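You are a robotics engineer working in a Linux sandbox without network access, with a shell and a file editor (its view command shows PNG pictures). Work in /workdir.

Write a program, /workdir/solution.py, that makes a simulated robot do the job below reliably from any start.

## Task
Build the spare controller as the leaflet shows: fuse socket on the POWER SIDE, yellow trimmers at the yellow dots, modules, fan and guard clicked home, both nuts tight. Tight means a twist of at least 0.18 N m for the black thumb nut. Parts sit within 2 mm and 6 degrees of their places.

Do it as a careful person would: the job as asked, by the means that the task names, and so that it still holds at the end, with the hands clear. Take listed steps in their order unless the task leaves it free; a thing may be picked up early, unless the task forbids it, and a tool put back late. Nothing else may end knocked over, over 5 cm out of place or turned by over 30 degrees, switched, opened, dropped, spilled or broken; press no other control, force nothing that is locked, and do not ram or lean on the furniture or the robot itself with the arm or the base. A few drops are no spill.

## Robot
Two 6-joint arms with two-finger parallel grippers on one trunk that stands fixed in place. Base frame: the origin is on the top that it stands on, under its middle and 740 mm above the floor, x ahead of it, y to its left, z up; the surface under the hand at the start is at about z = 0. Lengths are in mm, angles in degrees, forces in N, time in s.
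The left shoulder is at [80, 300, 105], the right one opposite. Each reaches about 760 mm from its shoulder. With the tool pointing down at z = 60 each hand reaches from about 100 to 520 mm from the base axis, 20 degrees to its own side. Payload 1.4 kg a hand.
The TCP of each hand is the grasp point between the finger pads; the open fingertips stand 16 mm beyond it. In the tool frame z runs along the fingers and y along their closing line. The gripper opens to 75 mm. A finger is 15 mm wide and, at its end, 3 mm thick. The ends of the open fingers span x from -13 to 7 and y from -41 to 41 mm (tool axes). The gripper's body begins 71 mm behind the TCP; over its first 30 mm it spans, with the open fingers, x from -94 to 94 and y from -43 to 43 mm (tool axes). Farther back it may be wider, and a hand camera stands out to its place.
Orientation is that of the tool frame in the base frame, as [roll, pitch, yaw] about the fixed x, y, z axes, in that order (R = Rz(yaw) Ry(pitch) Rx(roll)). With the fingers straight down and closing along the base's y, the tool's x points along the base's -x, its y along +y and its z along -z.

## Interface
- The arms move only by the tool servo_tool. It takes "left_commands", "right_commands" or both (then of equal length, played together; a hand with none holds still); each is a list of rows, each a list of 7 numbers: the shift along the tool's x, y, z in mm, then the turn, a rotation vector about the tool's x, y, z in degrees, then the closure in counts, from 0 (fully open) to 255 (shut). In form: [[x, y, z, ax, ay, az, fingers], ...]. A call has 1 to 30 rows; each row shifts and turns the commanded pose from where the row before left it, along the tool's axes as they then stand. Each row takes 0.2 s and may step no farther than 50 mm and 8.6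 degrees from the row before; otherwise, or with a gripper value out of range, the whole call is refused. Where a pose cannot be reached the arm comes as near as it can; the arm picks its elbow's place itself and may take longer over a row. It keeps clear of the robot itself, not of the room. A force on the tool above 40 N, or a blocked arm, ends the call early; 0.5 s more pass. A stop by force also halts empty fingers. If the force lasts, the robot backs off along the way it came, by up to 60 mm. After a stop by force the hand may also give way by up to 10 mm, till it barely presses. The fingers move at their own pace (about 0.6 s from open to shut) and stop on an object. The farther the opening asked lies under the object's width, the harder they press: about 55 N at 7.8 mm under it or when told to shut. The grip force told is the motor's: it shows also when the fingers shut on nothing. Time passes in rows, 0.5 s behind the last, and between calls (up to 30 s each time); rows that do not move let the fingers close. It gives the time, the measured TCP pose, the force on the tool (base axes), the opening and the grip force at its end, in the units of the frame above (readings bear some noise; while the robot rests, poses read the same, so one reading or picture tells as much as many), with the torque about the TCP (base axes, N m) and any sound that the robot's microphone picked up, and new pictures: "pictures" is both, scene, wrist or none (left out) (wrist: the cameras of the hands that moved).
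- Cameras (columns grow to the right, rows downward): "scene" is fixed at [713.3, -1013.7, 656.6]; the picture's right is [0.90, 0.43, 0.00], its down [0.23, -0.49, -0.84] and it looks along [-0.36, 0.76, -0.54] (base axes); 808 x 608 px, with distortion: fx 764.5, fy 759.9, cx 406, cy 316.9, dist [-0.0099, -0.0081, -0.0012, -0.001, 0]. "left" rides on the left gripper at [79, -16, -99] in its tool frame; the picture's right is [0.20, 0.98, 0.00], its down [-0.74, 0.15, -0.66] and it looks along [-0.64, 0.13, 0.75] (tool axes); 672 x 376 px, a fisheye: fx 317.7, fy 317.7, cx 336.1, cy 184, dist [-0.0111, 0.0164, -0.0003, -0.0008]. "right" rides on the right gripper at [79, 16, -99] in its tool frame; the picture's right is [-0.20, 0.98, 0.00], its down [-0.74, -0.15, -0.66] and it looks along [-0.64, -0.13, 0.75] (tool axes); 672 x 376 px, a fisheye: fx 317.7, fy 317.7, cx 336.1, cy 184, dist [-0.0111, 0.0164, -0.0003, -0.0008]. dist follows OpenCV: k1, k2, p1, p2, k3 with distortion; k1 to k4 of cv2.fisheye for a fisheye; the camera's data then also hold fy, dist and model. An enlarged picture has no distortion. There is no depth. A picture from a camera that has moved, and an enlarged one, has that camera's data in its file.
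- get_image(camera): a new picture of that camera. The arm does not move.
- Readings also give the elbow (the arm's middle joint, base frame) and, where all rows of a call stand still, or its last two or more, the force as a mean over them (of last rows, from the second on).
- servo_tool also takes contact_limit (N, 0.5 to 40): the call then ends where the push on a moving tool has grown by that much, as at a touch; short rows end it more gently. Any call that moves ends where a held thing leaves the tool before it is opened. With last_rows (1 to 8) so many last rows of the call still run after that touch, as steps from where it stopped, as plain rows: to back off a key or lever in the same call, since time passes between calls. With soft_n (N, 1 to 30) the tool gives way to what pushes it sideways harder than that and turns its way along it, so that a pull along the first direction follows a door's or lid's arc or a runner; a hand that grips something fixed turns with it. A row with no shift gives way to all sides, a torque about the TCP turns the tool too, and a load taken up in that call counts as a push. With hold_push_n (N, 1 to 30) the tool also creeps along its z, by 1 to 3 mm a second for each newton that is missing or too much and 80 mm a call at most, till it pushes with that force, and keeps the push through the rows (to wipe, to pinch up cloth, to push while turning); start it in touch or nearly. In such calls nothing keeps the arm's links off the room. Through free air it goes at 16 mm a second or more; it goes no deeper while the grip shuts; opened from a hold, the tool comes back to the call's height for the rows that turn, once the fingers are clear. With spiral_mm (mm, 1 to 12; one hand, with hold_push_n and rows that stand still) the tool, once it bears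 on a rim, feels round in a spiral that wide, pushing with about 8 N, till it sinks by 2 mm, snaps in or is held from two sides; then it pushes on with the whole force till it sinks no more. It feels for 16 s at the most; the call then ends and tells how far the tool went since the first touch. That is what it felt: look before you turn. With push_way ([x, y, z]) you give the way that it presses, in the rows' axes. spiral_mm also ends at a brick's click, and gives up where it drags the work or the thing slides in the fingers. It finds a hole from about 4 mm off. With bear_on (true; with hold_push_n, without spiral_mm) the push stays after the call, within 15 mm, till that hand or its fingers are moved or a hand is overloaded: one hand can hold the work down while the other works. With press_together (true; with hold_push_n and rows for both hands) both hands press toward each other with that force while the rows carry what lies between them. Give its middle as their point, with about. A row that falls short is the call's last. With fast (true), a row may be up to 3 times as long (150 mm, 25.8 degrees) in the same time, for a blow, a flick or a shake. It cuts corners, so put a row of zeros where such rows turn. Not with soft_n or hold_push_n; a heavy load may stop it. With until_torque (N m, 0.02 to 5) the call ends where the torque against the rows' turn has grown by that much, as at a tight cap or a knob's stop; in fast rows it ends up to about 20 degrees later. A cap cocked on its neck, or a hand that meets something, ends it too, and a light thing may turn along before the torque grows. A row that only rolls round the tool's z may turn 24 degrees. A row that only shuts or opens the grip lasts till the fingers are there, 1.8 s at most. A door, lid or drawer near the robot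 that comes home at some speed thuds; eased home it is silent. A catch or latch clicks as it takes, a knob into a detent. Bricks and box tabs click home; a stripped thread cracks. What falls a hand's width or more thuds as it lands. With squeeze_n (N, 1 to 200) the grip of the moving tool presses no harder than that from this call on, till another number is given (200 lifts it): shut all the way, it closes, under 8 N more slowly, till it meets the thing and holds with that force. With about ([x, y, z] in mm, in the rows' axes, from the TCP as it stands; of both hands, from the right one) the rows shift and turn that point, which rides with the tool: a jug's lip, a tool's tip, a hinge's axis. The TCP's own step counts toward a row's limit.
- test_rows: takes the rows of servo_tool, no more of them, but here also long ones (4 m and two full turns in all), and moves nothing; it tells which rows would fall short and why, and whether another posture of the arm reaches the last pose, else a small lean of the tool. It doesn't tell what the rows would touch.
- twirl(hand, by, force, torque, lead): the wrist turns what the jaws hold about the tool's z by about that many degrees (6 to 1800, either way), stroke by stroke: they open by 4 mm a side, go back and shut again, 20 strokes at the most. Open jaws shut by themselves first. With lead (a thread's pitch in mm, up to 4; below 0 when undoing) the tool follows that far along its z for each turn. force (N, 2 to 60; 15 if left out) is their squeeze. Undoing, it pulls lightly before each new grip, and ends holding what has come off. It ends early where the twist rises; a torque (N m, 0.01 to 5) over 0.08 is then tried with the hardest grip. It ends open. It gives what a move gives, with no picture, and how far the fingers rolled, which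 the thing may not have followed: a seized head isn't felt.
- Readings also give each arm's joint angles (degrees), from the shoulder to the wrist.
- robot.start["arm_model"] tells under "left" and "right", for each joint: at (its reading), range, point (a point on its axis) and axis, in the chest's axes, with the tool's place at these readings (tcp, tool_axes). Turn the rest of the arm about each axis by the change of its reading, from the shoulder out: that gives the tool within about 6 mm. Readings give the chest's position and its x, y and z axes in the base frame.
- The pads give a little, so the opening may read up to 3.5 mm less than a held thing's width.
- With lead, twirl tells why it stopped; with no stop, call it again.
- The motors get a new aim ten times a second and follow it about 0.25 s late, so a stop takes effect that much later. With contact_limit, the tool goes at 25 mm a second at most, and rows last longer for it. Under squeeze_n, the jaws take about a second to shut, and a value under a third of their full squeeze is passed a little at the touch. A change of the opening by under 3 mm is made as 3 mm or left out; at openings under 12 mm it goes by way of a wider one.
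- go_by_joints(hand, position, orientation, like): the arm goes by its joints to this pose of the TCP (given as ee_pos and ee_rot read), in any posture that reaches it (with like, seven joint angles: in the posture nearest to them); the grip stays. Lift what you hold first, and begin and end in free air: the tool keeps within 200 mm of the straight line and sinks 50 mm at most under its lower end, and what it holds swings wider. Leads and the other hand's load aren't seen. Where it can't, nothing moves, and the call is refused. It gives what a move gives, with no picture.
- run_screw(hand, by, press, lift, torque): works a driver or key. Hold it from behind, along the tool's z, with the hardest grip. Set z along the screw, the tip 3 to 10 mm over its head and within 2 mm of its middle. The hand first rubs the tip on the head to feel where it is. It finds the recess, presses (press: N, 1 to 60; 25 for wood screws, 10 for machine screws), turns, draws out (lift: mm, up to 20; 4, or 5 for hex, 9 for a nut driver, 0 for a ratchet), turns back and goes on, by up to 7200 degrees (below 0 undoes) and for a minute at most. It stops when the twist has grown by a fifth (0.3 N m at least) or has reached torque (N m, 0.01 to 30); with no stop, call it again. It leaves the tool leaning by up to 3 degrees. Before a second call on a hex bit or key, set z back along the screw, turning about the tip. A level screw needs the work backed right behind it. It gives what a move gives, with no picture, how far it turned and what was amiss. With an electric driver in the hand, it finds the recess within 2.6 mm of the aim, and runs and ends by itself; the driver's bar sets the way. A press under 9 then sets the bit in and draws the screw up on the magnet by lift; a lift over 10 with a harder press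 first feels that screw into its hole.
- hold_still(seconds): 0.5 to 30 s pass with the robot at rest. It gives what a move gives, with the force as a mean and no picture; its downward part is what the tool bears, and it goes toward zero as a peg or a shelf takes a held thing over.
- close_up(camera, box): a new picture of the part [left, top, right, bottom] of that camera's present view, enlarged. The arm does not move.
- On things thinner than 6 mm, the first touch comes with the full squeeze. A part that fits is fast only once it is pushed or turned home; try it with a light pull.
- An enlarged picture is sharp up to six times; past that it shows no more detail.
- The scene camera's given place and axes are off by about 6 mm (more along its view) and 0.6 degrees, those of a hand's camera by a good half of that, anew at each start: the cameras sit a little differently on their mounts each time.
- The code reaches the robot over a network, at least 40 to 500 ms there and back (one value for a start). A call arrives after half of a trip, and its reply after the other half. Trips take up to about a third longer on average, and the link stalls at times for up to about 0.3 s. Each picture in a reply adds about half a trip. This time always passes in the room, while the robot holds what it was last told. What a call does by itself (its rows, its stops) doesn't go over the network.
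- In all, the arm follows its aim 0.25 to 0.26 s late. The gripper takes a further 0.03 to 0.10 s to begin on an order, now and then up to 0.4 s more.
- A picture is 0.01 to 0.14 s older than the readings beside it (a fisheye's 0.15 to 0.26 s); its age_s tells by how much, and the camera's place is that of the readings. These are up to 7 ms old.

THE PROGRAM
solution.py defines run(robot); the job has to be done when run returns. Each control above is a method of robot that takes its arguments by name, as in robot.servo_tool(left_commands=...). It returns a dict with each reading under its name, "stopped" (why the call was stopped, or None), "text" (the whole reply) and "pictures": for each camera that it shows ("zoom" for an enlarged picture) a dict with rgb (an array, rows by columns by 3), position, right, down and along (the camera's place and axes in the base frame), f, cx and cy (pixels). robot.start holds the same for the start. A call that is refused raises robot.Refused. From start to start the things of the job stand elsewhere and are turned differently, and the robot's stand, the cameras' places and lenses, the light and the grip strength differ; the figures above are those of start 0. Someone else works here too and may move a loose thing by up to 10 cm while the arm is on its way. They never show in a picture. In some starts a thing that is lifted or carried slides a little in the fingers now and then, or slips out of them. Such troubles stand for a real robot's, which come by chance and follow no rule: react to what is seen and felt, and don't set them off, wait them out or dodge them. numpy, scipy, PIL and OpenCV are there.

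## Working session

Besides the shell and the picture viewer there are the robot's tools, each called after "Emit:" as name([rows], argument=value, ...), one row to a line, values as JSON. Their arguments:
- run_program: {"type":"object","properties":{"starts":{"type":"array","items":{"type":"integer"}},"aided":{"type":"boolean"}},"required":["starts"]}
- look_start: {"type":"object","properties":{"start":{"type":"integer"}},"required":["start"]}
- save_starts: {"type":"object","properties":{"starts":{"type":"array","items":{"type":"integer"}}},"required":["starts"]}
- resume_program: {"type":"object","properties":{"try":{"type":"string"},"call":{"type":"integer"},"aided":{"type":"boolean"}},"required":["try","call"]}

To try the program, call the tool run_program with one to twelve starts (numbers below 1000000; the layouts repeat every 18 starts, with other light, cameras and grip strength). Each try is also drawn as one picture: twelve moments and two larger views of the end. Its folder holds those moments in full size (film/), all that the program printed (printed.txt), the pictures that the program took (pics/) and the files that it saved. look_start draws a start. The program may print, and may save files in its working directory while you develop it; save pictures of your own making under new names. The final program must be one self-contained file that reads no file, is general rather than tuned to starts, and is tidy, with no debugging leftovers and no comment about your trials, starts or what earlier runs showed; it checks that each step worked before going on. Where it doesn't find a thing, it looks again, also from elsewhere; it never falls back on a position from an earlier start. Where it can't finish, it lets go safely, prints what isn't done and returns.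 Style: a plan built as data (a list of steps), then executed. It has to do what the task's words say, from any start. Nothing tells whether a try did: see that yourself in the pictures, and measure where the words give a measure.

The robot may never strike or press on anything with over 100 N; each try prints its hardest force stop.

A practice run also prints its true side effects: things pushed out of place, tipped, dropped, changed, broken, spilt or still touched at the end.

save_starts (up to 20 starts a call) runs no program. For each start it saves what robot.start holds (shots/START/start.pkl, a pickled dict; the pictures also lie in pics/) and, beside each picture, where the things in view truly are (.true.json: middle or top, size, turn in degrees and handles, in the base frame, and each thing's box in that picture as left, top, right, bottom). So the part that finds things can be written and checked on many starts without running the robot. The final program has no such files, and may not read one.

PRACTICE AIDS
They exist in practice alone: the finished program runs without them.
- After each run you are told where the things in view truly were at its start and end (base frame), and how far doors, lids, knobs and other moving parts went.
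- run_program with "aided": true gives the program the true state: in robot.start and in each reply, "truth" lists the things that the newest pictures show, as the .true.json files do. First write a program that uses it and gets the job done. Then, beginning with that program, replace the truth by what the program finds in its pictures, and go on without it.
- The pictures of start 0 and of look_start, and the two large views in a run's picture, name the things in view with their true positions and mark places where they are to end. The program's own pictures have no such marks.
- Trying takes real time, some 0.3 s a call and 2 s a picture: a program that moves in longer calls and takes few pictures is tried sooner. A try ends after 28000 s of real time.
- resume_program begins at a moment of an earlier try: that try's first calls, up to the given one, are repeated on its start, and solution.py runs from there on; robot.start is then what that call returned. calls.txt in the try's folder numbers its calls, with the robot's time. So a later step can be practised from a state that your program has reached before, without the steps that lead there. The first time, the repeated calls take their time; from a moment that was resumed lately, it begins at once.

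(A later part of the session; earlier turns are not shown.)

```bash
cd /workdir; cat src/d_view.py src/e_arm.py
```

```text
# ---------------------------------------------------------------- pictures

def tones(rgb):
    """Log brightness, redness and blueness."""
    logs = np.log(np.asarray(rgb, np.float32) + 10)
    return np.stack([logs.mean(-1), logs[..., 0] - logs[..., 1], logs[..., 2] - logs[..., 1]], -1)


def grey_tone(rgb):
    """The tone of a grey as bright as the bench, which is the one large brown thing in view."""
    tone = tones(rgb[::4, ::4]).reshape(-1, 3)
    brown = (abs(tone[:, 1] - 0.23) < 0.13) & (abs(tone[:, 2] + 0.3) < 0.15)
    return np.median(tone[brown], 0) + (0, -0.21, 0.25) if brown.mean() > 0.05 else None


def likeness(tone, paint):
    """From 0 to 1, how well tones go with a paint, or each with its own paint."""
    hue, spread, pale, deep, dark, bright = np.moveaxis(np.float32(list(PAINTS.values()))[paint], -1, 0)
    light, red, blue = np.moveaxis(tone, -1, 0)
    cosine, sine = np.cos(np.radians(hue)), np.sin(np.radians(hue))
    along, across = red * cosine + blue * sine, blue * cosine - red * sine
    nearest = np.clip(along, pale, deep)
    miss = (across / (0.035 + np.radians(spread) * abs(nearest))) ** 2 + ((along - nearest) / 0.05) ** 2
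    return (1 + (miss + ((light - np.clip(light, dark, bright)) / 0.15) ** 2) / 6) ** -2


def bench_light(rgb, grey):
    """For every eighth pixel: its brightness over the grey's, and whether it has the bench's hue."""
    tone = tones(rgb[::8, ::8]) - grey
    return tone[..., 0], likeness(tone * (0.2, 1, 1), PAINT["bench"]) > 0.8


def exposed(rgb, grey):
    """A camera's grey at the exposure of this picture, as far as the bench in it tells."""
    light, bench = bench_light(rgb, grey)
    return grey + (np.median(light[bench]) if bench.mean() > 0.1 else 0, 0, 0)


def evenly_lit(rgb, grey):
    """A wide picture without the slow changes of the light on the bench."""
    light, bench = np.float32(bench_light(rgb, grey))
    light = cv2.GaussianBlur(bench * light, (0, 0), 9) / (cv2.GaussianBlur(bench, (0, 0), 9) + 0.02)
    return rgb * cv2.resize(np.exp(-light), rgb.shape[1::-1])[..., None]


def camera_pose(picture):
    frame = pose(picture["position"])
    frame[:3, :3] = Rotation.from_matrix(
        np.c_[picture["right"], picture["down"], picture["along"]]).as_matrix()
    return frame


def lens_matrix(picture, zoom=1.0):
    focal, cx, cy = (picture[name] * zoom for name in ("f", "cx", "cy"))
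    return np.array([[focal, 0, cx - 0.5], [0, focal, cy - 0.5], [0, 0, 1]])


def scene_view(robot, zoom=2.5):
    """The scene camera's whole view, pieced together from enlarged tiles."""
    scene = robot.get_image(camera="scene")["pictures"]["scene"]
    size = np.array(scene["rgb"].shape[1::-1])
    tile, whole = (size * 0.36).astype(int), np.zeros((*(size[::-1] * zoom).astype(int), 3), np.uint8)
    for corner in itertools.product(*np.linspace(0, size - tile, 3).astype(int).T):
        part = robot.close_up(camera="scene", box=np.r_[corner, corner + tile].tolist())["pictures"]["zoom"]
        gain = np.median(scene["rgb"][corner[1]:, corner[0]:][:tile[1], :tile[0]]) / np.median(part["rgb"])
        turn = (inv(camera_pose(scene)) @ camera_pose(part))[:3, :3]
        cv2.warpPerspective(cv2.convertScaleAbs(part["rgb"], alpha=gain),
                            lens_matrix(scene, zoom) @ turn @ inv(lens_matrix(part)), whole.shape[1::-1],
                            whole, cv2.INTER_LINEAR, cv2.BORDER_TRANSPARENT)
    grey = grey_tone(scene["rgb"])
    picture = {name: scene[name] * zoom for name in ("f", "cx", "cy")}
    return View(dict(picture, rgb=evenly_lit(whole, grey)), camera_pose(scene), grey)


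def lookup(image, pixels):
    """Interpolated values of an image at an array of pixel places."""
    flat = np.float32(pixels).reshape(len(pixels), -1, 2)
    values = cv2.remap(image, flat, None, cv2.INTER_LINEAR, borderMode=cv2.BORDER_REPLICATE)
    return values.reshape(pixels.shape[:-1] + image.shape[2:])


def paint_over(image, points, value, margin):
    """Fills the hull of these points, and a margin round it."""
    hull = np.int32(np.round(cv2.convexHull(np.float32(points)) * 16))
    cv2.fillConvexPoly(image, hull, float(value), shift=4)
    if margin >= 0.5:
        cv2.polylines(image, [hull], True, float(value), int(round(2 * margin)), shift=4)


def best_step(rates, worth, gaps, merits, strengths, reach, prior, expected):
    """Slides a model's edges onto those found near them, from many starts at once, and keeps the best."""
    worth = worth * 60 / len(worth)
    scatter = np.linalg.cholesky(inv(rates.T @ rates / len(rates) * 30 / reach ** 2 + prior))
    products = (rates[:, :, None] * rates[:, None]).reshape(-1, 36)
    random, step = np.random.default_rng(0), np.zeros(6)
    for starts, width in ((80, 1.0), (40, 0.6)) if reach > 4 else ((1, 0.0),):
        steps = step + width * (random.normal(size=(starts, 6)) @ scatter.T) * np.linspace(0, 1.5, starts)[:, None]
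        for tolerance in np.maximum(np.array([0.4, 0.25, 0.16, 0.12, 0.1, 0.1]) * reach * (0.4 + 0.6 * width), 0.75):
            misses = gaps - (steps @ rates.T)[..., None]
            nearness = 1 / (1 + (misses / tolerance) ** 2)
            choice = (merits * nearness).argmax(2)[..., None]
            gap, miss, near, merit, strength = (
                np.take_along_axis(np.broadcast_to(table, misses.shape), choice, 2)[..., 0]
                for table in (gaps, misses, nearness, merits, strengths))
            trust = worth * strength * near ** 2 / tolerance ** 2
            hessians = (trust @ products).reshape(-1, 6, 6) + prior
            steps = np.linalg.solve(hessians, (trust * gap @ rates + prior @ expected)[..., None])[..., 0]
        best = ((merit * strength) ** 0.5 * near @ worth - ((steps - expected) @ prior * (steps - expected)).sum(1) / 2).argmax()
        step = steps[best]
    return step, hessians[best], miss[best], strength[best]


@dataclass
class Fit:
    """A shape's pose in a view, with the shares of its edges and paints that bear it out."""
    pose: np.ndarray
    edges: float = 0.0
    paints: float = 0.0
    shown: float = 0.0
    spread: np.ndarray = None

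    @property
    def score(self):
        return self.edges * self.paints


class View:
    """An enlarged picture, free of distortion, and the pose of its camera."""

    def __init__(self, picture, camera, grey):
        self.rgb = np.float32(picture["rgb"])
        self.lens = lens_matrix(picture)
        self.focal, self.centre = self.lens[0, 0], self.lens[:2, 2]
        self.size = np.array(self.rgb.shape[1::-1])
        self.camera, self.grey, self.blurs = camera, np.float32(grey), {}
        self.arms, self.blockers = [], []       # the shapes and poses of the arms, and of all that hides things

    @property
    def eye(self):
        return self.camera[:3, 3]

    def blurred(self, width):
        width = round(float(width), 1)
        if width not in self.blurs:
            self.blurs[width] = cv2.GaussianBlur(self.rgb, (0, 0), width)
        return self.blurs[width]

    def tones_at(self, pixels, blur=0.8):
        return tones(lookup(self.blurred(blur), pixels)) - self.grey

    def project(self, points):
        seen = carry(inv(self.camera), points)
        return self.centre + self.focal * seen[..., :2] / np.maximum(seen[..., 2:], 1)

    def rays(self, pixels):
        rays = np.c_[(pixels - self.centre) / self.focal, np.ones(len(pixels))]
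        return rays / norm(rays, axis=1)[:, None] @ self.camera[:3, :3].T

    def on_level(self, pixels, height):
        rays = self.rays(np.atleast_2d(pixels))
        return self.eye + rays * ((height - self.eye[2]) / np.minimum(rays[:, 2:], -1e-3))

    def scale(self, point):
        """Pixels to a millimetre at a point."""
        return self.focal / max(carry(inv(self.camera), point)[2], 1)

    def inside(self, pixels, margin=0):
        return ((pixels >= margin) & (pixels <= self.size - 1 - margin)).all(-1)

    def cast(self, shape, frame, pixels):
        return shape.cast(carry(inv(frame), self.eye), self.rays(pixels) @ frame[:3, :3])

    def hidden(self, pixels, depth):
        """Where a known thing stands nearer than these depths."""
        covered = np.zeros(len(pixels), bool)
        for shape, frame in self.blockers:
            covered |= self.cast(shape, frame, pixels)[0] < depth
        return covered

    def outline(self, shape, frame, samples):
        """Samples of the edges that show: edge, share along it, normal, and the paint each side."""
        eye = carry(inv(frame), self.eye)
        normals = shape.normals[shape.sides]
        facing = (normals * (eye - shape.edges[:, :1])).sum(2) > 0
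        sharp = (normals[:, 0] * normals[:, 1]).sum(1) < 0.6
        ends = self.project(carry(frame, shape.edges.reshape(-1, 3))).reshape(-1, 2, 2)
        lengths = norm(ends[:, 1] - ends[:, 0], axis=1)
        lengths *= (facing[:, 0] != facing[:, 1]) | (facing.all(1) & sharp)
        lengths = np.where(lengths > 1.5, np.minimum(lengths, self.size.max()), 0)
        marks = np.arange(0.5, samples) * lengths.sum() / samples
        edge = np.minimum(np.searchsorted(lengths.cumsum(), marks), len(lengths) - 1)
        share = 1 - (lengths.cumsum()[edge] - marks) / (lengths[edge] + 1e-9)
        share = np.clip(share, 0.06, 0.94)
        points = shape.edges[edge, 0] + share[:, None] * np.diff(shape.edges[edge], axis=1)[:, 0]
        pixels, depth = self.project(carry(frame, points)), norm(points - eye, axis=1)
        along = (ends[edge, 1] - ends[edge, 0]) / (lengths[edge, None] + 1e-9)
        across = along[:, ::-1] * (1, -1)
        depths, faces = zip(*(self.cast(shape, frame, pixels + side * across) for side in (-0.3, 0.3)))
        slack = 0.25 + 2.5 / self.scale(carry(frame, shape.middle))
        shows = abs(np.minimum(*depths) - depth) < slack
        beside = [self.cast(shape, frame, pixels + side * across) for side in (-2.0, 2.0)]
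        paints = np.array([np.where(face < 0, ANY, shape.paints[face]) for _, face in beside]).T
        bend = (shape.normals[faces[0]] * shape.normals[faces[1]]).sum(1)
        step = abs(np.minimum(depths[0], 1e5) - np.minimum(depths[1], 1e5))
        shows &= (paints[:, 0] != paints[:, 1]) | (bend < 0.6) | (step > 2 * slack)
        clear = shows & self.inside(pixels, 3)
        for side in (-3.0, 3.0):
            clear[clear] = ~self.hidden((pixels + side * across)[clear], depth[clear])
        return edge[clear], share[clear], across[clear], paints[clear], clear.sum() / max(shows.sum(), 1)

    def find_edges(self, pixels, across, paints, reach):
        """Along each normal: how far off the likeliest edges lie, their merits and their strengths."""
        stride = max(1.0, round(reach / 14))
        steps = np.arange(-np.ceil(reach / stride) - 3, np.ceil(reach / stride) + 4) * stride
        lines = pixels[:, None] + steps[:, None] * across[:, None]
        along = 1.5 * stride * across[:, None, ::-1] * (1, -1)
        image = self.blurred(0.7 * stride)
        colours = sum(lookup(image, lines + side * along) for side in (-1, 0, 1)) / 3
        slope = norm(colours[:, 2:] - colours[:, :-2], axis=2) / (colours[:, 1:-1].mean(2) + 40)
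        strength = slope[:, 2:-2]
        peak = (strength >= slope[:, 1:-3]) & (strength > slope[:, 3:-1]) & (strength > 0.03)
        tone = tones(colours) - self.grey
        merit = peak * strength / (strength + 0.12)
        differ = paints[:, :1] != paints[:, 1:]
        for side, (own, far) in enumerate(((tone[:, 1:-5], tone[:, 5:-1]), (tone[:, 5:-1], tone[:, 1:-5]))):
            paint = paints[:, side, None]
            good, other = likeness(own, paint), likeness(far, paint)
            merit *= np.where(differ & (paint != ANY), (0.2 + 0.8 * good) * (1 - 0.7 * other), 1)
        rows = np.arange(len(pixels))[:, None]
        best = np.argsort(-merit * np.exp(-0.5 * (steps[3:-3] / reach) ** 2), 1)[:, :4]
        before, at, after = (slope[rows, best + k] for k in (1, 2, 3))
        fine = np.clip(0.5 * (before - after) / np.minimum(before - 2 * at + after, -1e-6), -0.5, 0.5)
        return steps[3 + best] + fine * stride, merit[rows, best], (merit[rows, best] > 0) * at / (at + 0.12)

    def refine(self, shape, guess, spread, reach, samples=900, axes=np.eye(4)):
        """Fits the shape's edges, within reach (mm) of a guess with this spread (mm, degrees)."""
        pivot = pose(shape.middle)
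        axes = np.kron(np.eye(2), axes[:3, :3])
        prior = axes / np.repeat(spread, 6 // len(spread)) ** 2 @ axes.T
        frame, scale = guess, self.scale(carry(guess, shape.middle))
        reach = float(np.clip(reach * scale, 3, 48))
        for reach in [reach] + [r for r in (28, 14, 7) if r < reach] + [3]:
            edge, share, across, paints, shown = self.outline(shape, frame, samples if reach < 4 else min(samples, 350))
            if len(edge) < 15:
                return Fit(guess)
            points = carry(frame, shape.edge_points(edge, share, carry(inv(frame), self.eye)))
            pixels = self.project(points)
            levers = np.c_[across * self.focal, ((self.centre - pixels) * across).sum(1)] @ self.camera[:3, :3].T
            levers /= carry(inv(self.camera), points)[:, 2:]
            rates = np.c_[levers, np.radians(np.cross(points - carry(frame, shape.middle), levers))]
            worth = np.where(paints[:, 0] != paints[:, 1], 1.0, 0.3)
            step, hessian, miss, strength = best_step(
                rates, worth, *self.find_edges(pixels, across, paints, reach), reach,
                prior, offset(frame @ pivot, guess @ pivot))
            frame = nudged(frame @ pivot, step) @ inv(pivot)
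        edges = np.average((abs(miss) < max(1.2, 0.25 * scale)) * np.minimum(strength / 0.45, 1), weights=worth)
        return Fit(frame, edges, self.agreement(shape, frame), shown, inv(hessian))

    def agreement(self, shape, frame):
        """How well the shape's paints show where this pose puts them."""
        corners = self.project(carry(frame, shape.corners))
        low, high = np.clip([corners.min(0), corners.max(0)], 0, self.size - 1)
        pixels = np.stack(np.meshgrid(*np.linspace(low, high, 44).T), -1).reshape(-1, 2)
        depth, face = self.cast(shape, frame, pixels)
        shows = (face >= 0) & (shape.paints[face] != ANY)
        shows[shows] = ~self.hidden(pixels[shows], depth[shows])
        if shows.sum() < 10:
            return 0.0
        paints = shape.paints[face[shows]]
        good = np.minimum(1.5 * likeness(self.tones_at(pixels[shows]), paints), 1)
        return np.average(good, weights=np.bincount(paints)[paints] ** -0.5)

    def search(self, shape, guesses, reach, cells=26):
        """Slides the shape's painted image over the picture; gives the shifted guesses, best first."""
        middle = carry(guesses[0], shape.middle)
        cell = 2 * shape.radius * self.scale(middle) / cells
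        half, slide = cells // 2 + 3, int(np.ceil(reach * self.scale(middle) / cell))
        steps = np.arange(-half - slide, half + slide + 1) * cell
< truncated lines 280-293 >
...dow.reshape(-1, 2) + self.project(anchor))[1]
            drawn = np.where(face < 0, -1, shape.paints[face]).reshape(window.shape[:2])
            halo = np.float32(cv2.dilate(np.uint8(drawn >= 0), np.ones((5, 5))) & (drawn < 0))
            score = -0.4 * cv2.matchTemplate(own, halo / max(halo.sum(), 1), cv2.TM_CCORR)
            areas = {paint: (drawn == paint).sum() for paint in paints}
            total = sum(area ** 0.5 for area in areas.values())
            for paint, area in areas.items():
                if area:
                    mask = np.float32((drawn == paint) / area ** 0.5 / total)
                    score += cv2.matchTemplate(maps[paint], mask, cv2.TM_CCORR)
            row, column = np.unravel_index(score.argmax(), score.shape)
            spot = self.on_level(field_[row + half, column + half], anchor[2])[0]
            results.append((score[row, column], moved(guess, spot - anchor)))
        return sorted(results, key=lambda result: -result[0])

    def locate(self, kind, guesses, reach, spread, keep=8, apart=20):
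        """The best fit of a part that lies within reach of one of these guesses."""
        starts = []
        for score, start in self.search(kind.shape, guesses, reach):
            if score > 0.1 and len(starts) < keep and all(kind.apart(start, other) > apart for other in starts):
                starts.append(start)
        fits = [self.refine(kind.shape, start, spread, 1.5 + kind.shape.radius / 10, 300) for start in starts]
        best = max(fits, key=lambda fit: fit.score, default=Fit(guesses[0]))
        return self.refine(kind.shape, best.pose, spread, 1 + kind.shape.radius / 30) if fits else best

    def covered(self, paints=None, margin=3.0):
        """The pixels that known things take up, or those of their solids that have these paints."""
        mask = np.zeros(self.rgb.shape[:2], np.uint8)
        for shape, frame in self.blockers:
            for solid in shape.solids:
                corners = carry(frame, np.r_[solid.foot, solid.top])
                depth = carry(inv(self.camera), corners)[:, 2] - 40
                if (paints is None or solid.paint in paints) and depth.max() > 0:
                    cuts = [a + (b - a) * s / (s - t) for a, s in zip(corners[depth > 0], depth[depth > 0])
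                            for b, t in zip(corners[depth < 0], depth[depth < 0])]
                    pixels = self.project(np.array([*corners[depth > 0], *cuts]))
                    paint_over(mask, pixels, 1, min(margin * self.focal / (depth.max() + 40), 40))
        return mask > 0

    @cached_property
    def tone(self):
        return tones(self.blurred(0.8)) - self.grey

    @cached_property
    def bench(self):
        return likeness(self.tone, PAINT["bench"])

    def seeds(self, kind):
        """The pixels at the middle of such patches of the kind's paint as no known thing explains."""
        alike = "other", kind.key, {"green": "board", "white": "metal"}.get(kind.key)
        mask = likeness(self.tone, PAINT[kind.key]) > np.maximum(self.bench, 0.5)
        mask = np.uint8(mask & ~self.covered(alike))
        mask = cv2.morphologyEx(mask, cv2.MORPH_CLOSE, np.ones((7, 7)))
        _, _, boxes, middles = cv2.connectedComponentsWithStats(mask)
        sizes = [area / (self.scale(point) * kind.shape.radius) ** 2
                 for area, point in zip(boxes[:, 4], self.on_level(middles, 0))]
        return [middles[i] for i in np.argsort(sizes)[::-1] if i and 0.025 < sizes[i] < 6]


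# ---------------------------------------------------------------- arms

# Joints: turn, shoulder, elbow, wrist pitch, wrist side, roll; the axis of each and the link before it.
AXES = (2, 1, 1, 1, 0, 2)
LINKS = ((0, 0, 0), (20, 0, 105), (0, 0, 264), (-60, 0, 245), (0, 0, 74), (0, 0, 0))
TOOL = pose((44, 0, 166.3))
LOWEST, HIGHEST = np.array([-140, -86, 4, -86, -86, -117.0]), np.array([140, 116, 172, 87, 86, 117.0])
SAG = np.array([0, 0.15, 0.08, 0, 0, 0])
FRICTION = np.array([0.17, 0.65, 0.38, 0.22, 0.27, 0.25])
FULL_OPENING = 75.0
FOLDED, PARKED = np.array([0, -20, 60, 85, 0, 0.0]), np.array([135, 0, 55, 85, 0, 0.0])
FINGER_TIP = np.array([0.55, 0, 16])
# Sections of a finger: z, then its span in x and, from the opening outward, in y.
FINGER = ((16, -4.7, 5.8, 0.06, 2.8), (-11, -31.8, 6.1, 0.6, 7.4), (-26, -50, 6.6, 1.6, 13.2),
          (-46, -93, 7.2, 2.9, 23), (-66, -93, 8, 3, 31))


def turning(axis, angles):
    """A stack of turns about one of the three axes."""
    frames = np.tile(np.eye(4), np.shape(angles) + (1, 1))
    i, j = (axis + 1) % 3, (axis + 2) % 3
    frames[..., i, i] = frames[..., j, j] = np.cos(np.radians(angles))
    frames[..., j, i] = np.sin(np.radians(angles))
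    frames[..., i, j] = -frames[..., j, i]
    return frames


def fingers(opening):
    solids = []
    for side in both(1):
        rings = [box((x0, x1), sorted((side * (opening / 2 + y0), side * (opening / 2 + y1))), (z, z), "black").top
                 for z, x0, x1, y0, y1 in FINGER]
        solids += [Solid(foot, top, "black") for top, foot in zip(rings, rings[1:])]
    return solids


def hand_body(side):
    """Plate, motor and camera, in the tool frame."""
    camera = box(span(11.5), span(15, -16 * side), span(11.5), "other")
    return [box((-94, 8), span(43), (-85, -58), "other"), box((-92, -72), span(15), (-102, -80), "other"),
            rod(-44, 0, 33, (-200, -80), "other", 8), box((-15, 85), span(12, -8 * side), (-118, -103), "other"),
            shifted(pose((89, 0, -101), (0, 45, 0)), camera)]


ARM_LINKS = [Shape(solids) for solids in (
    [rod(0, 0, 48, (0, 140), "other", 8)], [box(span(40), span(42), (-40, 300), "other")],
    [box((-92, 40), span(44), (-40, 70), "other"), box((-92, -28), span(34), (0, 280), "other")],
    [box((-48, 40), span(44), (-40, 110), "other")], [box(span(42), span(38), (-36, 60), "other")])]
STAND = Shape([
    rod(0, 0, 54, (0, 45), "other"), rod(0, 0, 42, (0, 140), "other", 8),
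    shifted(pose((0, 0, 90), (0, -17, 0)), rod(0, 0, 28, (0, 480), "other", 8)),
    box((-200, -75), span(80), (520, 630), "other"),
    *[box(span(37, 60), span(101, y), (0, 3), "other") for y in both(300)]])


class Trouble(Exception):
    """An action did not go as planned."""


class Arm:
    """One arm. Its joints and poses are the true ones, as far as its trim is known."""

    def __init__(self, robot, name):
        self.robot, self.name, self.side = robot, name, 1 if name == "left" else -1
        self.foot = np.array([60.0, 300.0 * self.side, 0.0])
        self.reply, self.lens = robot.start, robot.start["pictures"][name]
        self.trim = np.zeros(6)
        self.mount = self.given_mount = inv(self.read_pose) @ camera_pose(self.lens)
        self.grey = grey_tone(self.lens["rgb"])
        self.parked = PARKED * (self.side, 1, 1, 1, 1, 1)
        self.command, self.closure, self.calibrated = None, 0, False
        self.held, self.hold = None, None       # the thing in the hand, and its pose in the tool frame

    def frames(self, joints):
        """The frames of the six links and the tool, for joints or a stack of them."""
        frames = [pose(self.foot)]
        for axis, link, angles in zip(AXES, LINKS, np.moveaxis(joints, -1, 0)):
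            frames.append(frames[-1] @ pose(link) @ turning(axis, angles))
        return frames[1:] + [frames[-1] @ TOOL]

    def tool_at(self, joints):
        return self.frames(joints)[-1]

    def solve(self, tools):
        """The joints for a tool pose or a stack of them; not numbers where the arm is too short."""
        wrist = (tools @ inv(TOOL))[..., :3, 3] - self.foot - 105 * UP
        turn = np.degrees(np.arctan2(wrist[..., 1], wrist[..., 0]))
        tools = turning(2, -turn) @ tools
        side = -np.degrees(np.arcsin(np.clip(tools[..., 1, 2], -1, 1)))
        pitch = np.arctan2(tools[..., 0, 2], tools[..., 2, 2]) % (2 * np.pi)
        out = norm(wrist[..., :2], axis=-1) - 20 - 74 * np.sin(pitch)
        up = wrist[..., 2] - 74 * np.cos(pitch)
        upper, fore = 264, np.hypot(60, 245)
        cosine = (out ** 2 + up ** 2 - upper ** 2 - fore ** 2) / (2 * upper * fore)
        bend = np.arccos(np.where(abs(cosine) < 0.985, cosine, np.nan))
        shoulder = np.degrees(np.arctan2(out, up) - np.arctan2(fore * np.sin(bend), upper + fore * cosine))
        elbow, pitch = np.degrees(bend + np.arctan2(60, 245)), np.degrees(pitch)
        rolled = turning(0, -side) @ turning(1, -pitch) @ tools
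        roll = np.degrees(np.arctan2(rolled[..., 1, 0], rolled[..., 0, 0]))
        return np.stack([turn, shoulder, elbow, pitch - shoulder - elbow, side, roll], -1)

    def leeway(self, joints):
        """How far the nearest joint is from its end; below 0 where the pose is out of reach."""
        joints = joints - self.trim
        return np.nan_to_num(np.minimum(joints - LOWEST, HIGHEST - joints).min(-1), nan=-99)

    def bodies(self, joints):
        """The shapes that make up the arm, with their poses."""
        frames = self.frames(joints)
        return [*zip(ARM_LINKS, frames), (Shape(hand_body(self.side) + fingers(self.opening)), frames[-1])]

    def rise(self, joints, height):
        """Joints on a way up from these: straight up where the arm can, else by the shoulder."""
        path = [joints]
        steps = int(np.ceil(height / 8))
        for _ in range(steps):
            tool = self.tool_at(path[-1])
            straight = self.solve(moved(tool, height / steps * UP))
            lever = norm(tool[:2, 3] - self.foot[:2]) - 20
            swung = path[-1] - (0, np.degrees(height / steps / lever), 0, 0, 0, 0)
            easy = self.leeway(straight) > 1 and abs(straight - path[-1]).max() < 7
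            path.append(straight if easy else swung)
        return path

    def read(self, name):
        return self.reply[f"{self.name}_{name}"]

    @property
    def read_pose(self):
        frame = pose(self.read("ee_pos"))
        frame[:3, :3] = Rotation.from_euler("xyz", self.read("ee_rot"), degrees=True).as_matrix()
        return frame

    @property
    def read_joints(self):
        return self.solve(self.read_pose)

    @property
    def joints(self):
        return self.read_joints + self.trim

    @property
    def tool(self):
        return self.tool_at(self.joints)

    @property
    def opening(self):
        return self.read("gripper_width")

    def relax(self):
        """Sets the command to where the arm is, which ends any push."""
        self.command = self.read_joints
        self.reply = self.robot.go_by_joints(hand=self.name, position=self.read("ee_pos"),
                                             orientation=self.read("ee_rot"), like=self.read("joint angles"))

    def send(self, steps, **options):
        rows = [[*map(float, step), self.closure] for step in steps]
        self.reply = self.robot.servo_tool(**{f"{self.name}_commands": rows}, **options)
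        ended = bool(self.reply["stopped"]) or "out of reach" in self.reply["text"]
        if ended or "hold_push_n" in options:
            self.command = None
        return not ended

    def lead(self, command, way):
        """What to add to a command, so that joints that go this way overcome their friction."""
        lag = command - self.read_joints + SAG
        moving = np.sign(way) * np.maximum(np.sign(way) * lag, 0.85 * FRICTION)
        share = np.clip(abs(way) / 0.08 - 0.5, 0, 1)
        return share * np.clip(moving, -1.3 * FRICTION, 1.3 * FRICTION) + (1 - share) * lag - SAG

    def follow(self, path, stride=45.0, **options):
        """Goes through these joints by rows no longer than the stride; False if the call ended early."""
        if self.command is None:
            self.relax()
        path = [self.read_joints] + [joints - self.trim for joints in path]
        commands = [joints + self.lead(self.command, joints - last) for last, joints in zip(path, path[1:])]
        rows = []
        for command in commands:
            for count in itertools.count(1):
                tools = self.tool_at(np.linspace(self.command, command, count + 1))
                steps = np.array([np.r_[step[:3, 3], turn_of(step)] for step in inv(tools[:-1]) @ tools[1:]])
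                if norm(steps[:, :3], axis=1).max() <= stride and norm(steps[:, 3:], axis=1).max() <= 8.4:
                    break
            rows += list(steps)
            self.command = command
        return all(self.send(rows[first:first + 30], **options) for first in range(0, len(rows), 30))

    def settle(self, joints, within=0.5, tries=3):
        """Creeps up on these joints until the tool is within so many mm of where they put it."""
        for _ in range(tries):
            miss = offset(self.tool, self.tool_at(joints))
            if norm(miss[:3]) < within and norm(miss[3:]) < within:
                return
            if not self.follow([joints], stride=max(norm(miss[:3]) / 2, 3)):
                raise Trouble("the hand met something")

    def open_to(self, opening, now=True):
        self.closure = int(np.clip(round(255 * (1 - opening / FULL_OPENING)), 0, 255))
        if now:
            self.send([np.zeros(6)])

    def view(self, point, radius):
        """An enlarged picture from the hand's camera of what lies within a radius of a point."""
        seen = carry(inv(self.tool @ self.mount), point)
        angle = np.arctan2(norm(seen[:2]), seen[2])
        bent = angle * np.polyval([*self.lens["dist"][::-1], 1], angle ** 2)
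        middle = (self.lens["cx"], self.lens["cy"]) + self.lens["f"] * bent * seen[:2] / (norm(seen[:2]) + 1e-9)
        size = np.array(self.lens["rgb"].shape[1::-1])
        half = np.clip(self.lens["f"] * np.arctan(radius / norm(seen)), 45, (250, size[1] / 2)).astype(int)
        middle = np.clip(middle, half, size - half).astype(int)
        frame = np.r_[middle - half, middle + half].tolist()
        picture = self.robot.close_up(camera=self.name, box=frame)["pictures"]["zoom"]
        camera = self.tool @ self.mount @ inv(self.read_pose @ self.given_mount) @ camera_pose(picture)
        return View(picture, camera, exposed(picture["rgb"], self.grey))

    def find_mount(self):
        """Corrects the place of the hand's camera by where it sees the fingertips."""
        view, tool = self.view(self.tool[:3, 3], 60), self.tool
        view.size[1] = min(view.size[1], view.project(carry(tool, [(6, 45, -30), (6, -45, -30)]))[:, 1].min())
        shape = Shape(fingers(self.opening))
        starts = [tool @ pose(shift) for shift in np.r_[np.zeros((1, 3)), 4 * np.eye(3), -4 * np.eye(3)]]
        first = max((view.refine(shape, start, (4, 0.3), 5, 300) for start in starts), key=lambda fit: fit.score)
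        fit = view.refine(shape, placed(tool, first.pose[:3, 3]), (2.5, 0.3), 1.5)
        DEV("mount", view, [(shape, fit)], offset(np.eye(4), inv(tool) @ fit.pose))
        if fit.score > 0.4:
            self.mount = inv(fit.pose) @ tool @ self.mount
        return fit.score > 0.4
```

```bash
cd /workdir; sed -n 278,296p src/d_view.py; cat src/f_bench.py src/g_calibration.py src/h_plan.py
```

```text
        half, slide = cells // 2 + 3, int(np.ceil(reach * self.scale(middle) / cell))
        steps = np.arange(-half - slide, half + slide + 1) * cell
        field_ = self.project(middle) + np.stack(np.meshgrid(steps, steps), -1)
        tone = self.tones_at(field_, max(0.5, 0.25 * cell))
        flat = field_.reshape(-1, 2)
        known = self.inside(flat) & ~self.hidden(flat, norm(middle - self.eye) - shape.radius / 3)
        known = known.reshape(tone.shape[:2])
        paints = np.setdiff1d(shape.paints, ANY)
        maps = {paint: np.float32(known * (np.minimum(1.5 * likeness(tone, paint), 1) - 0.4))
                for paint in paints}
        own = np.max([maps[paint] for paint in paints], 0)
        window = field_[slide:len(steps) - slide, slide:len(steps) - slide] - self.project(middle)
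        results = []
        for guess in guesses:
            anchor = carry(guess, shape.middle)
            face = self.cast(shape, guess, window.reshape(-1, 2) + self.project(anchor))[1]
            drawn = np.where(face < 0, -1, shape.paints[face]).reshape(window.shape[:2])
            halo = np.float32(cv2.dilate(np.uint8(drawn >= 0), np.ones((5, 5))) & (drawn < 0))
            score = -0.4 * cv2.matchTemplate(own, halo / max(halo.sum(), 1), cv2.TM_CCORR)


# ---------------------------------------------------------------- the bench

MAP_CORNER, MAP_SIZE = np.array([-500, -1000]), (1500, 2000)
CLUTTER_HEIGHT = 22
GOOD_FIT = 0.42


@dataclass(eq=False)
class Thing:
    kind: Kind
    pose: np.ndarray
    error: float = 4.0      # how far off its pose may be
    seated: bool = False

    @property
    def middle(self):
        return carry(self.pose, self.kind.shape.middle)

    @property
    def foot(self):
        return carry(self.pose, self.kind.shape.corners)[:, 2].min()

    def spans(self, point):
        """Whether a point lies over or under it."""
        return (abs(carry(inv(self.pose), point))[:2] < self.kind.shape.bounds[0, 1, :2]).all()


def on_map(grid, points):
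    cells = np.clip(np.round(points[..., :2] - MAP_CORNER).astype(int), 0, np.array(MAP_SIZE) - 1)
    return grid[cells[..., 1], cells[..., 0]]


def nearest(kind, frame, reference):
    """Of the poses in which a part looks the same, the one nearest to a reference."""
    return min((frame @ turn for turn in kind.turns), key=lambda each: norm(turn_of(inv(reference) @ each)))


def levelled(view, kind, fit):
    """The fit of a part that rests level, if that does about as well."""
    for rest, turn in itertools.product(kind.rests, kind.turns):
        up = (fit.pose @ turn)[:3, :3] @ rest[2, :3]
        if angle_between(up, UP) < 6 and kind.shape.radius < 45:
            middle = carry(fit.pose, kind.shape.middle)
            guess = pose(middle) @ aligning(up, UP) @ pose(-middle) @ fit.pose
            level = view.refine(kind.shape, guess, (5, 5, 3, 0.5, 0.5, 5), 1)
            return level if level.score > fit.score - 0.06 else fit
    return fit


class Bench:
    """What is known of the things on the bench, and of the room that they leave."""

    def __init__(self, arms):
        self.arms, self.things = arms, []
        self.seen, self.bare = np.zeros((2, *MAP_SIZE[::-1]), bool)

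    def all(self, name):
        return [thing for thing in self.things if thing.kind.name == name]

    def one(self, name):
        return self.all(name)[0]

    def lacks(self, name):
        return KINDS[name].count - len(self.all(name))

    def loose(self):
        held = [arm.held for arm in self.arms]
        return [thing for thing in self.things if thing.kind.pinches and not thing.seated and thing not in held]

    def fixtures(self):
        return [(STAND, np.eye(4))] + [(BACKDROP, leaflet.pose) for leaflet in self.all("leaflet")]

    def veil(self, view, *but):
        """Tells a view what may hide things in it."""
        things = [(thing.kind.shape, thing.pose) for thing in self.things if thing not in but]
        view.blockers = self.fixtures() + things + view.arms

    def level(self, point, *but):
        """The height at which a thing would lie at this point."""
        return max([thing.pose[2, 3] + thing.kind.floor for thing in self.things
                    if thing.kind.floor and thing not in but and thing.spans(point)], default=0.0)

    def put(self, thing, frame):
        """Notes where a loose thing was seen. Its height is known better than the cameras tell it."""
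        thing.pose = frame
        gap = thing.foot - (self.level(thing.middle, thing) if thing.kind.shape.radius < 45 else 0)
        if abs(gap) < 14 and thing.kind.name != "board":
            thing.pose = moved(frame, -gap * UP)

    def heights(self, arm, *but):
        """A map of the heights that this arm's hand has to clear."""
        others = [body for other in self.arms for body in other.bodies(other.parked)[:1 if other is arm else None]]
        bodies = [(shape, frame, 8.0) for shape, frame in self.fixtures() + others]
        bodies += [(thing.kind.shape, thing.pose, thing.error) for thing in self.things
                   if thing not in (*but, arm.held) and thing.kind.name != "leaflet"]
        solids = [(carry(frame, np.r_[solid.foot, solid.top]), margin)
                  for shape, frame, margin in bodies for solid in shape.solids]
        grid = np.float32(self.seen & ~self.bare) * CLUTTER_HEIGHT
        layer = np.zeros_like(grid)
        for corners, margin in sorted(solids, key=lambda solid: solid[0][:, 2].max()):
            paint_over(layer, corners[:, :2] - MAP_CORNER, corners[:, 2].max(), margin)
        return np.maximum(grid, layer)

    def chart(self, view):
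        """Notes where the view shows bare bench, and where something unknown."""
        self.veil(view)
        ground = inv(view.camera) @ pose((*MAP_CORNER, 4))
        seen, bare = (cv2.warpPerspective(np.uint8(mask), view.lens @ ground[:3, [0, 1, 3]], MAP_SIZE,
                                          flags=cv2.WARP_INVERSE_MAP | cv2.INTER_NEAREST)
                      for mask in (~view.covered(margin=8), view.bench > 0.5))
        ahead = np.add.outer(ground[2, 1] * np.arange(MAP_SIZE[1]), ground[2, 0] * np.arange(MAP_SIZE[0]))
        seen = (seen > 0) & (ahead + ground[2, 3] > 0)
        odd = cv2.morphologyEx(np.uint8(seen & (bare == 0)), cv2.MORPH_OPEN, np.ones((7, 7)))
        self.seen |= seen
        self.bare[seen] = odd[seen] == 0

    def within_station(self, point):
        bases = self.all("base")
        return not bases or norm(point[:2] - bases[0].middle[:2]) < 560

    def sightings(self, view, kind, close):
        """Fits of a kind of part to the unexplained patches of its paint, the best first."""
        radius, fits = kind.shape.radius, []
        give = 1 if radius < 30 or kind.name in ("base", "board") else 0.3 if close else 0.03
        spread = (radius / 2, radius / 2, 4 if close else give * (1.5 + radius / 25), 3 * give, 3 * give, 15)
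        for pixel in view.seeds(kind)[:12]:
            level = self.level(view.on_level(pixel, 12)[0]) if radius < 45 else 0
            point = view.on_level(pixel, level + 10)[0]
            if not self.within_station(point):
                continue
            attitudes = kind.attitudes(15 if radius < 45 else 7.5)
            fit = view.locate(kind, [kind.resting(each, point, level) for each in attitudes], 0.8 * radius, spread)
            if close and fit.score < 0.65 and fit.paints > 0.3 and (kind.lying or kind.name == "board"):
                leans = [spin(z=way) @ spin(x=25 if kind.lying else 8) @ spin(z=-way) for way in range(0, 360, 60)]
                guesses = [kind.resting(lean @ each, point, level) for lean in leans for each in attitudes]
                fit = max(fit, view.locate(kind, guesses, 0.8 * radius, (10, 10, 4, 12, 12, 15), keep=10),
                          key=lambda each: each.score)
            fits.append(levelled(view, kind, fit) if close else fit)
        return sorted(fits, key=lambda fit: -fit.score * fit.shown ** 0.5)

    def spot(self, view, name, close=False):
        """Adds such things of a kind as are lacking and show in the view."""
        kind = KINDS[name]
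        if not self.lacks(name):
            return
        self.veil(view)
        for fit in self.sightings(view, kind, close):
            thing = Thing(kind, fit.pose, 1.5 if close else 5.0)
            taken = any(norm(other.middle - thing.middle) < 0.6 * kind.shape.radius for other in self.things
                        if 0.5 < other.kind.shape.radius / kind.shape.radius < 2)
            if fit.score * fit.shown ** 0.5 > GOOD_FIT and fit.shown > 0.5 and self.lacks(name) and not taken:
                self.put(thing, fit.pose)
                self.things.append(thing)
                DEV("spot " + name, view, [(kind.shape, fit)], np.r_[thing.middle, fit.pose[2, 3] - thing.pose[2, 3]], quiet=True)

    def spot_leaflet(self, view):
        """The leaflet leans somewhere along a long side of the base."""
        self.veil(view)
        base = self.one("base")
        level = pose(base.middle * (1, 1, 0), (0, 0, heading(base.pose[:3, 0])))
        guesses = [level @ turn @ pose((x, y, 0)) for turn in base.kind.turns
                   for x in (-50, 0, 50) for y in range(160, 320, 30)]
        fit = max((view.refine(LEAFLET, guess, (30, 30, 0.1, 0.1, 0.1, 8), 25, 150) for guess in guesses),
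                  key=lambda fit: fit.score * fit.shown ** 0.5)
        if fit.score < 0.2:
            raise Trouble("the leaflet is not to be seen")
        self.things.append(Thing(KINDS["leaflet"], fit.pose))


# ---------------------------------------------------------------- calibration

class Calibration:
    """Finds the arms' trims and the base's place from sightings of the base."""
    SPREAD = np.r_[[1, 1.5, 1.5, 3, 3, 3] * 2, 12, 12, 2]

    def __init__(self, arms, base_pose):
        self.arms, self.sightings = arms, []
        self.prior = self.state = np.r_[np.zeros(12), base_pose[:2, 3], heading(base_pose[:3, 0])]

    @staticmethod
    def base(state):
        return pose((*state[12:14], 0), (0, 0, state[14]))

    def misses(self, state):
        misses = [(state - self.prior) / self.SPREAD]
        for arm, joints, seen, weights in self.sightings:
            frame = arm.tool_at(joints + state[6 * self.arms.index(arm):][:6]) @ seen
            misses.append(weights @ min((offset(frame @ turn, self.base(state)) for turn in KINDS["base"].turns),
                                        key=lambda miss: norm(miss[3:])))
        return np.concatenate(misses)

    def add(self, arm, fit):
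        """Takes in a sighting, trims the arms, and gives the base's pose."""
        slack = np.diag([1.2] * 3 + [0.3] * 3) ** 2
        self.sightings.append((arm, arm.read_joints, inv(arm.tool) @ fit.pose,
                               inv(np.linalg.cholesky(fit.spread + slack))))
        self.state = least_squares(self.misses, self.state, x_scale=self.SPREAD, loss="soft_l1", f_scale=2).x
        for number, each in enumerate(self.arms):
            each.trim = self.state[6 * number:][:6]
        return self.base(self.state)


# ---------------------------------------------------------------- grips and routes

GRIP_STEP = 3
GAP, TIGHT_GAP = 4.0, 1.6       # between an open finger and the part: as a rule, and where room is short


@cache
def hand_skin(side, opening):
    """Points on the hand, their normals, and the height by which each has to clear things."""
    near = Shape([solid for solid in fingers(opening) if solid.top[0, 2] > 0])
    far = Shape([solid for solid in fingers(opening) if solid.top[0, 2] < 0] + hand_body(side))
    points, normals = map(np.concatenate, zip(near.skin(3), far.skin(7)))
    return points, normals, 0.7 + 0.02 * norm(points - (0, 0, 16), axis=1)


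@cache
def crate(kind, margin):
    """Points on the box round a part, and their normals."""
    corners = kind.shape.corners
    return Shape([box(*zip(corners.min(0) - margin, corners.max(0) + margin), "any")]).skin(6)


@dataclass
class Grip:
    """The tool's pose in a part's frame, and the part's width between the fingers."""
    pose: np.ndarray
    width: float
    clean: bool = True      # whether the fingers meet the part nowhere but on the pinch


@cache
def grips_on(kind):
    """For each pinch and either way round, a full circle of grips about the closing line."""
    grips = []
    for pinch, flip in itertools.product(kind.pinches, (1, -1)):
        window = np.array([pinch.x, pinch.y, pinch.z], float)
        middle, half, axis = window.mean(1), np.ptp(window, axis=1) / 2, np.eye(3)[pinch.axis]
        width = 2 * half[pinch.axis]
        skin = np.r_[hand_skin(1, round(width + 1, 1))[0], hand_skin(1, round(width + 2 * GAP))[0]]
        skin = skin[norm(skin, axis=1) < 2 * kind.shape.radius + 16]
        for angle in range(0, 360, GRIP_STEP):
            way = carry(spin(*axis * angle), np.roll(axis, 1))
            frame = np.eye(4)
            frame[:3, :3] = np.c_[np.cross(flip * axis, way), flip * axis, way]
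            tip = middle + np.clip(2.5 * way, -1, 1) * (half - 5.25 * abs(frame[:3, 0]))
            frame = placed(frame, tip) @ pose(-FINGER_TIP)
            points = carry(frame, skin)
            points = points[norm(points - kind.shape.middle, axis=1) < kind.shape.radius, None]
            inside = (points > kind.shape.bounds[:, 0]) & (points < kind.shape.bounds[:, 1])
            grips.append(Grip(frame, width, not inside.all(2).any()))
    return grips


def tilt_of(tools):
    return np.degrees(np.arccos(np.clip(-tools[..., 2, 2], -1, 1)))


@dataclass
class Room:
    """The room that one arm has for one part."""
    arm: Arm
    heights: np.ndarray

    def clearance(self, frames, points, normals, slack=0.0):
        """How far the points stay over everything, in each of these frames."""
        low = (normals @ frames[:, 2, :3].T).min(1) < -0.03
        world = carry(np.float32(frames), points[low])
        return (world[..., 2] - on_map(self.heights, world) - np.broadcast_to(slack, low.shape)[low]).min(1)

    def costs(self, tools, opening, headroom=0.0):
        """What it costs to come down to each of these tool poses; endless where the arm cannot."""
        leeway = self.arm.leeway(self.arm.solve(tools))
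        if headroom:
            leeway = np.minimum(leeway, self.arm.leeway(self.arm.solve(moved(tools, headroom * UP))) + 2)
        costs, able = np.full(len(tools), np.inf), leeway > 3
        if able.any():
            clear = self.clearance(tools[able], *hand_skin(self.arm.side, round(opening)))
            cost = 0.02 * np.maximum(15 - leeway[able], 0) + 0.002 * tilt_of(tools[able])
            costs[able] = np.where(clear > 0, cost, np.inf)
        return costs

    def table(self, frames, grips, gap, headroom=0.0):
        """The costs of all grips on a part in each of these frames, which differ only in place and yaw."""
        costs = np.full((len(frames), len(grips)), np.inf)
        for number, grip in enumerate(grips):
            tool = frames[0] @ grip.pose
            if abs(tool[2, 1]) < 0.6 and tilt_of(tool) < 62:
                costs[:, number] = self.costs(frames @ grip.pose, grip.width + 2 * gap, headroom)
        return costs


@dataclass
class Goal:
    """Where a part is to go, and how it may be held on the way down to there."""
    poses: list
    headroom: float
    tilt: float

    def costs(self, room, grips, give=0.0):
        """For each of the poses and each grip."""
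        costs = []
        for frame in self.poses:
            tilts = tilt_of(frame @ np.array([grip.pose for grip in grips]))
            cost = room.table(moved(frame, give * UP)[None], grips, TIGHT_GAP, self.headroom)[0]
            costs.append(np.where(tilts <= self.tilt + 2 * give, cost + 0.01 * tilts, np.inf))
        return np.array(costs)


class Route:
    """The cheapest chain of grips and stopovers that takes a thing to its goal."""

    def __init__(self, bench, thing, goal, random, direct=True, stops=120):
        self.kind, self.start = thing.kind, thing.pose
        self.rooms = [Room(arm, bench.heights(arm, thing)) for arm in bench.arms]
        grips = grips_on(self.kind)
        extras = np.where([grip.clean for grip in grips], 1.0, np.inf) + [[0.7 * (not arm.calibrated)] for arm in bench.arms]
        self.stops = self.find_stops(bench, random, stops)
        tables = [np.stack([room.table(frames, grips, GAP) for room in self.rooms], 1) for frames in self.stops]
        picks = np.concatenate(tables) + extras
        drops = np.concatenate([self.with_leans(tables[0])] + tables[1:])
        places = np.concatenate(self.stops)[:, :2, 3]
        detours = sum(norm(places - end[:2, 3], axis=1) for end in (thing.pose, goal.poses[0])) / 2000
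        values = finals = np.array([goal.costs(room, grips).min(0) for room in self.rooms])
        for _ in range(3):
            self.worth = np.minimum((picks + values).min((1, 2)), np.inf if direct else 9) + detours
            values = (drops + self.worth[:, None, None]).min(0)
            firsts, values = values, np.minimum(values, finals)
        self.cost, values = np.inf, values if direct else firsts
        for skew, gap, extra in ((0, GAP, 0), (0, TIGHT_GAP, 0.6), (15, 6, 1), (-15, 6, 1), (30, 8, 2), (-30, 8, 2)):
            if extra < self.cost - values.min() - 1:
                turn = pose(thing.middle) @ spin(z=skew) @ pose(-thing.middle)
                totals = np.array([room.table((turn @ thing.pose)[None], grips, gap)[0] for room in self.rooms])
                totals += values + extras + extra
                arm, grip = np.unravel_index(totals.argmin(), totals.shape)
                if totals.min() < self.cost:
                    self.cost, self.room, self.gap, self.grip = totals.min(), self.rooms[arm], gap, grips[grip]
                    self.approach = inv(thing.pose) @ turn @ thing.pose @ self.grip.pose

    def find_stops(self, bench, random, count):
        """For each rest of the part, poses on bare bench."""
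        taken = ~bench.bare | (np.minimum(*(room.heights for room in self.rooms)) > 0)
        space = cv2.distanceTransform(np.uint8(~taken), cv2.DIST_L2, 3)
        points = bench.one("base").middle[:2] + random.uniform(-420, 420, (60 * count, 2))
        size = np.ptp(self.kind.shape.corners, axis=0)
        points = points[on_map(space, points) > max(size[1] / 2 + 10, 30)][:10 * count]
        stops = []
        for rest in self.kind.rests:
            frames = turning(2, random.uniform(0, 360, len(points))) @ self.kind.resting(rest, np.zeros(2))
            frames[:, :2, 3] += points
            frames = frames[~on_map(taken, carry(frames, crate(self.kind, 10)[0][::5])).any(1)]
            stops.append(frames[random.permutation(len(frames))[:count]])
        return [frames for frames in stops if len(frames)]

    def lean_cost(self, lean):
        return 0.5 * (lean / max(self.kind.lean, 1)) ** 2

    def with_leans(self, costs):
        """A part that is let go with a lean needs only the room of the grip that is so much steeper."""
        circles = costs.reshape(costs.shape[:2] + (-1, 360 // GRIP_STEP))
        steps = int(self.kind.lean // GRIP_STEP)
        return np.min([np.roll(circles, step, -1) + self.lean_cost(step * GRIP_STEP)
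                       for step in range(-steps, steps + 1)], 0).reshape(costs.shape)

    def stopover(self, hold):
        """The best pose in which to let go of the part, as it is held."""
        best, choice = 20.0, self.start
        worths = np.split(self.worth, np.cumsum([len(frames) for frames in self.stops]))
        reach = int(self.kind.lean) + 2
        for (frames, worth), turn, lean in itertools.product(
                zip(self.stops, worths), self.kind.turns, range(-reach, reach + 1)):
            frames = frames @ turn @ inv(hold) @ spin(y=lean) @ hold
            frames[:, 2, 3] -= carry(frames[0], self.kind.shape.corners)[:, 2].min()
            tools = frames @ inv(hold)
            if tilt_of(tools[0]) < 65 and abs(tools[0, 2, 1]) < 0.3:
                costs = self.room.costs(tools, self.grip.width + 2 * GAP) + worth + self.lean_cost(lean)
                if costs.min() < best:
                    best, choice = costs.min(), frames[costs.argmin()]
                    DEV("stopover", data=np.r_[lean, tilt_of(tools[0]), best, choice[2, 2]], quiet=None)
        return choice
```

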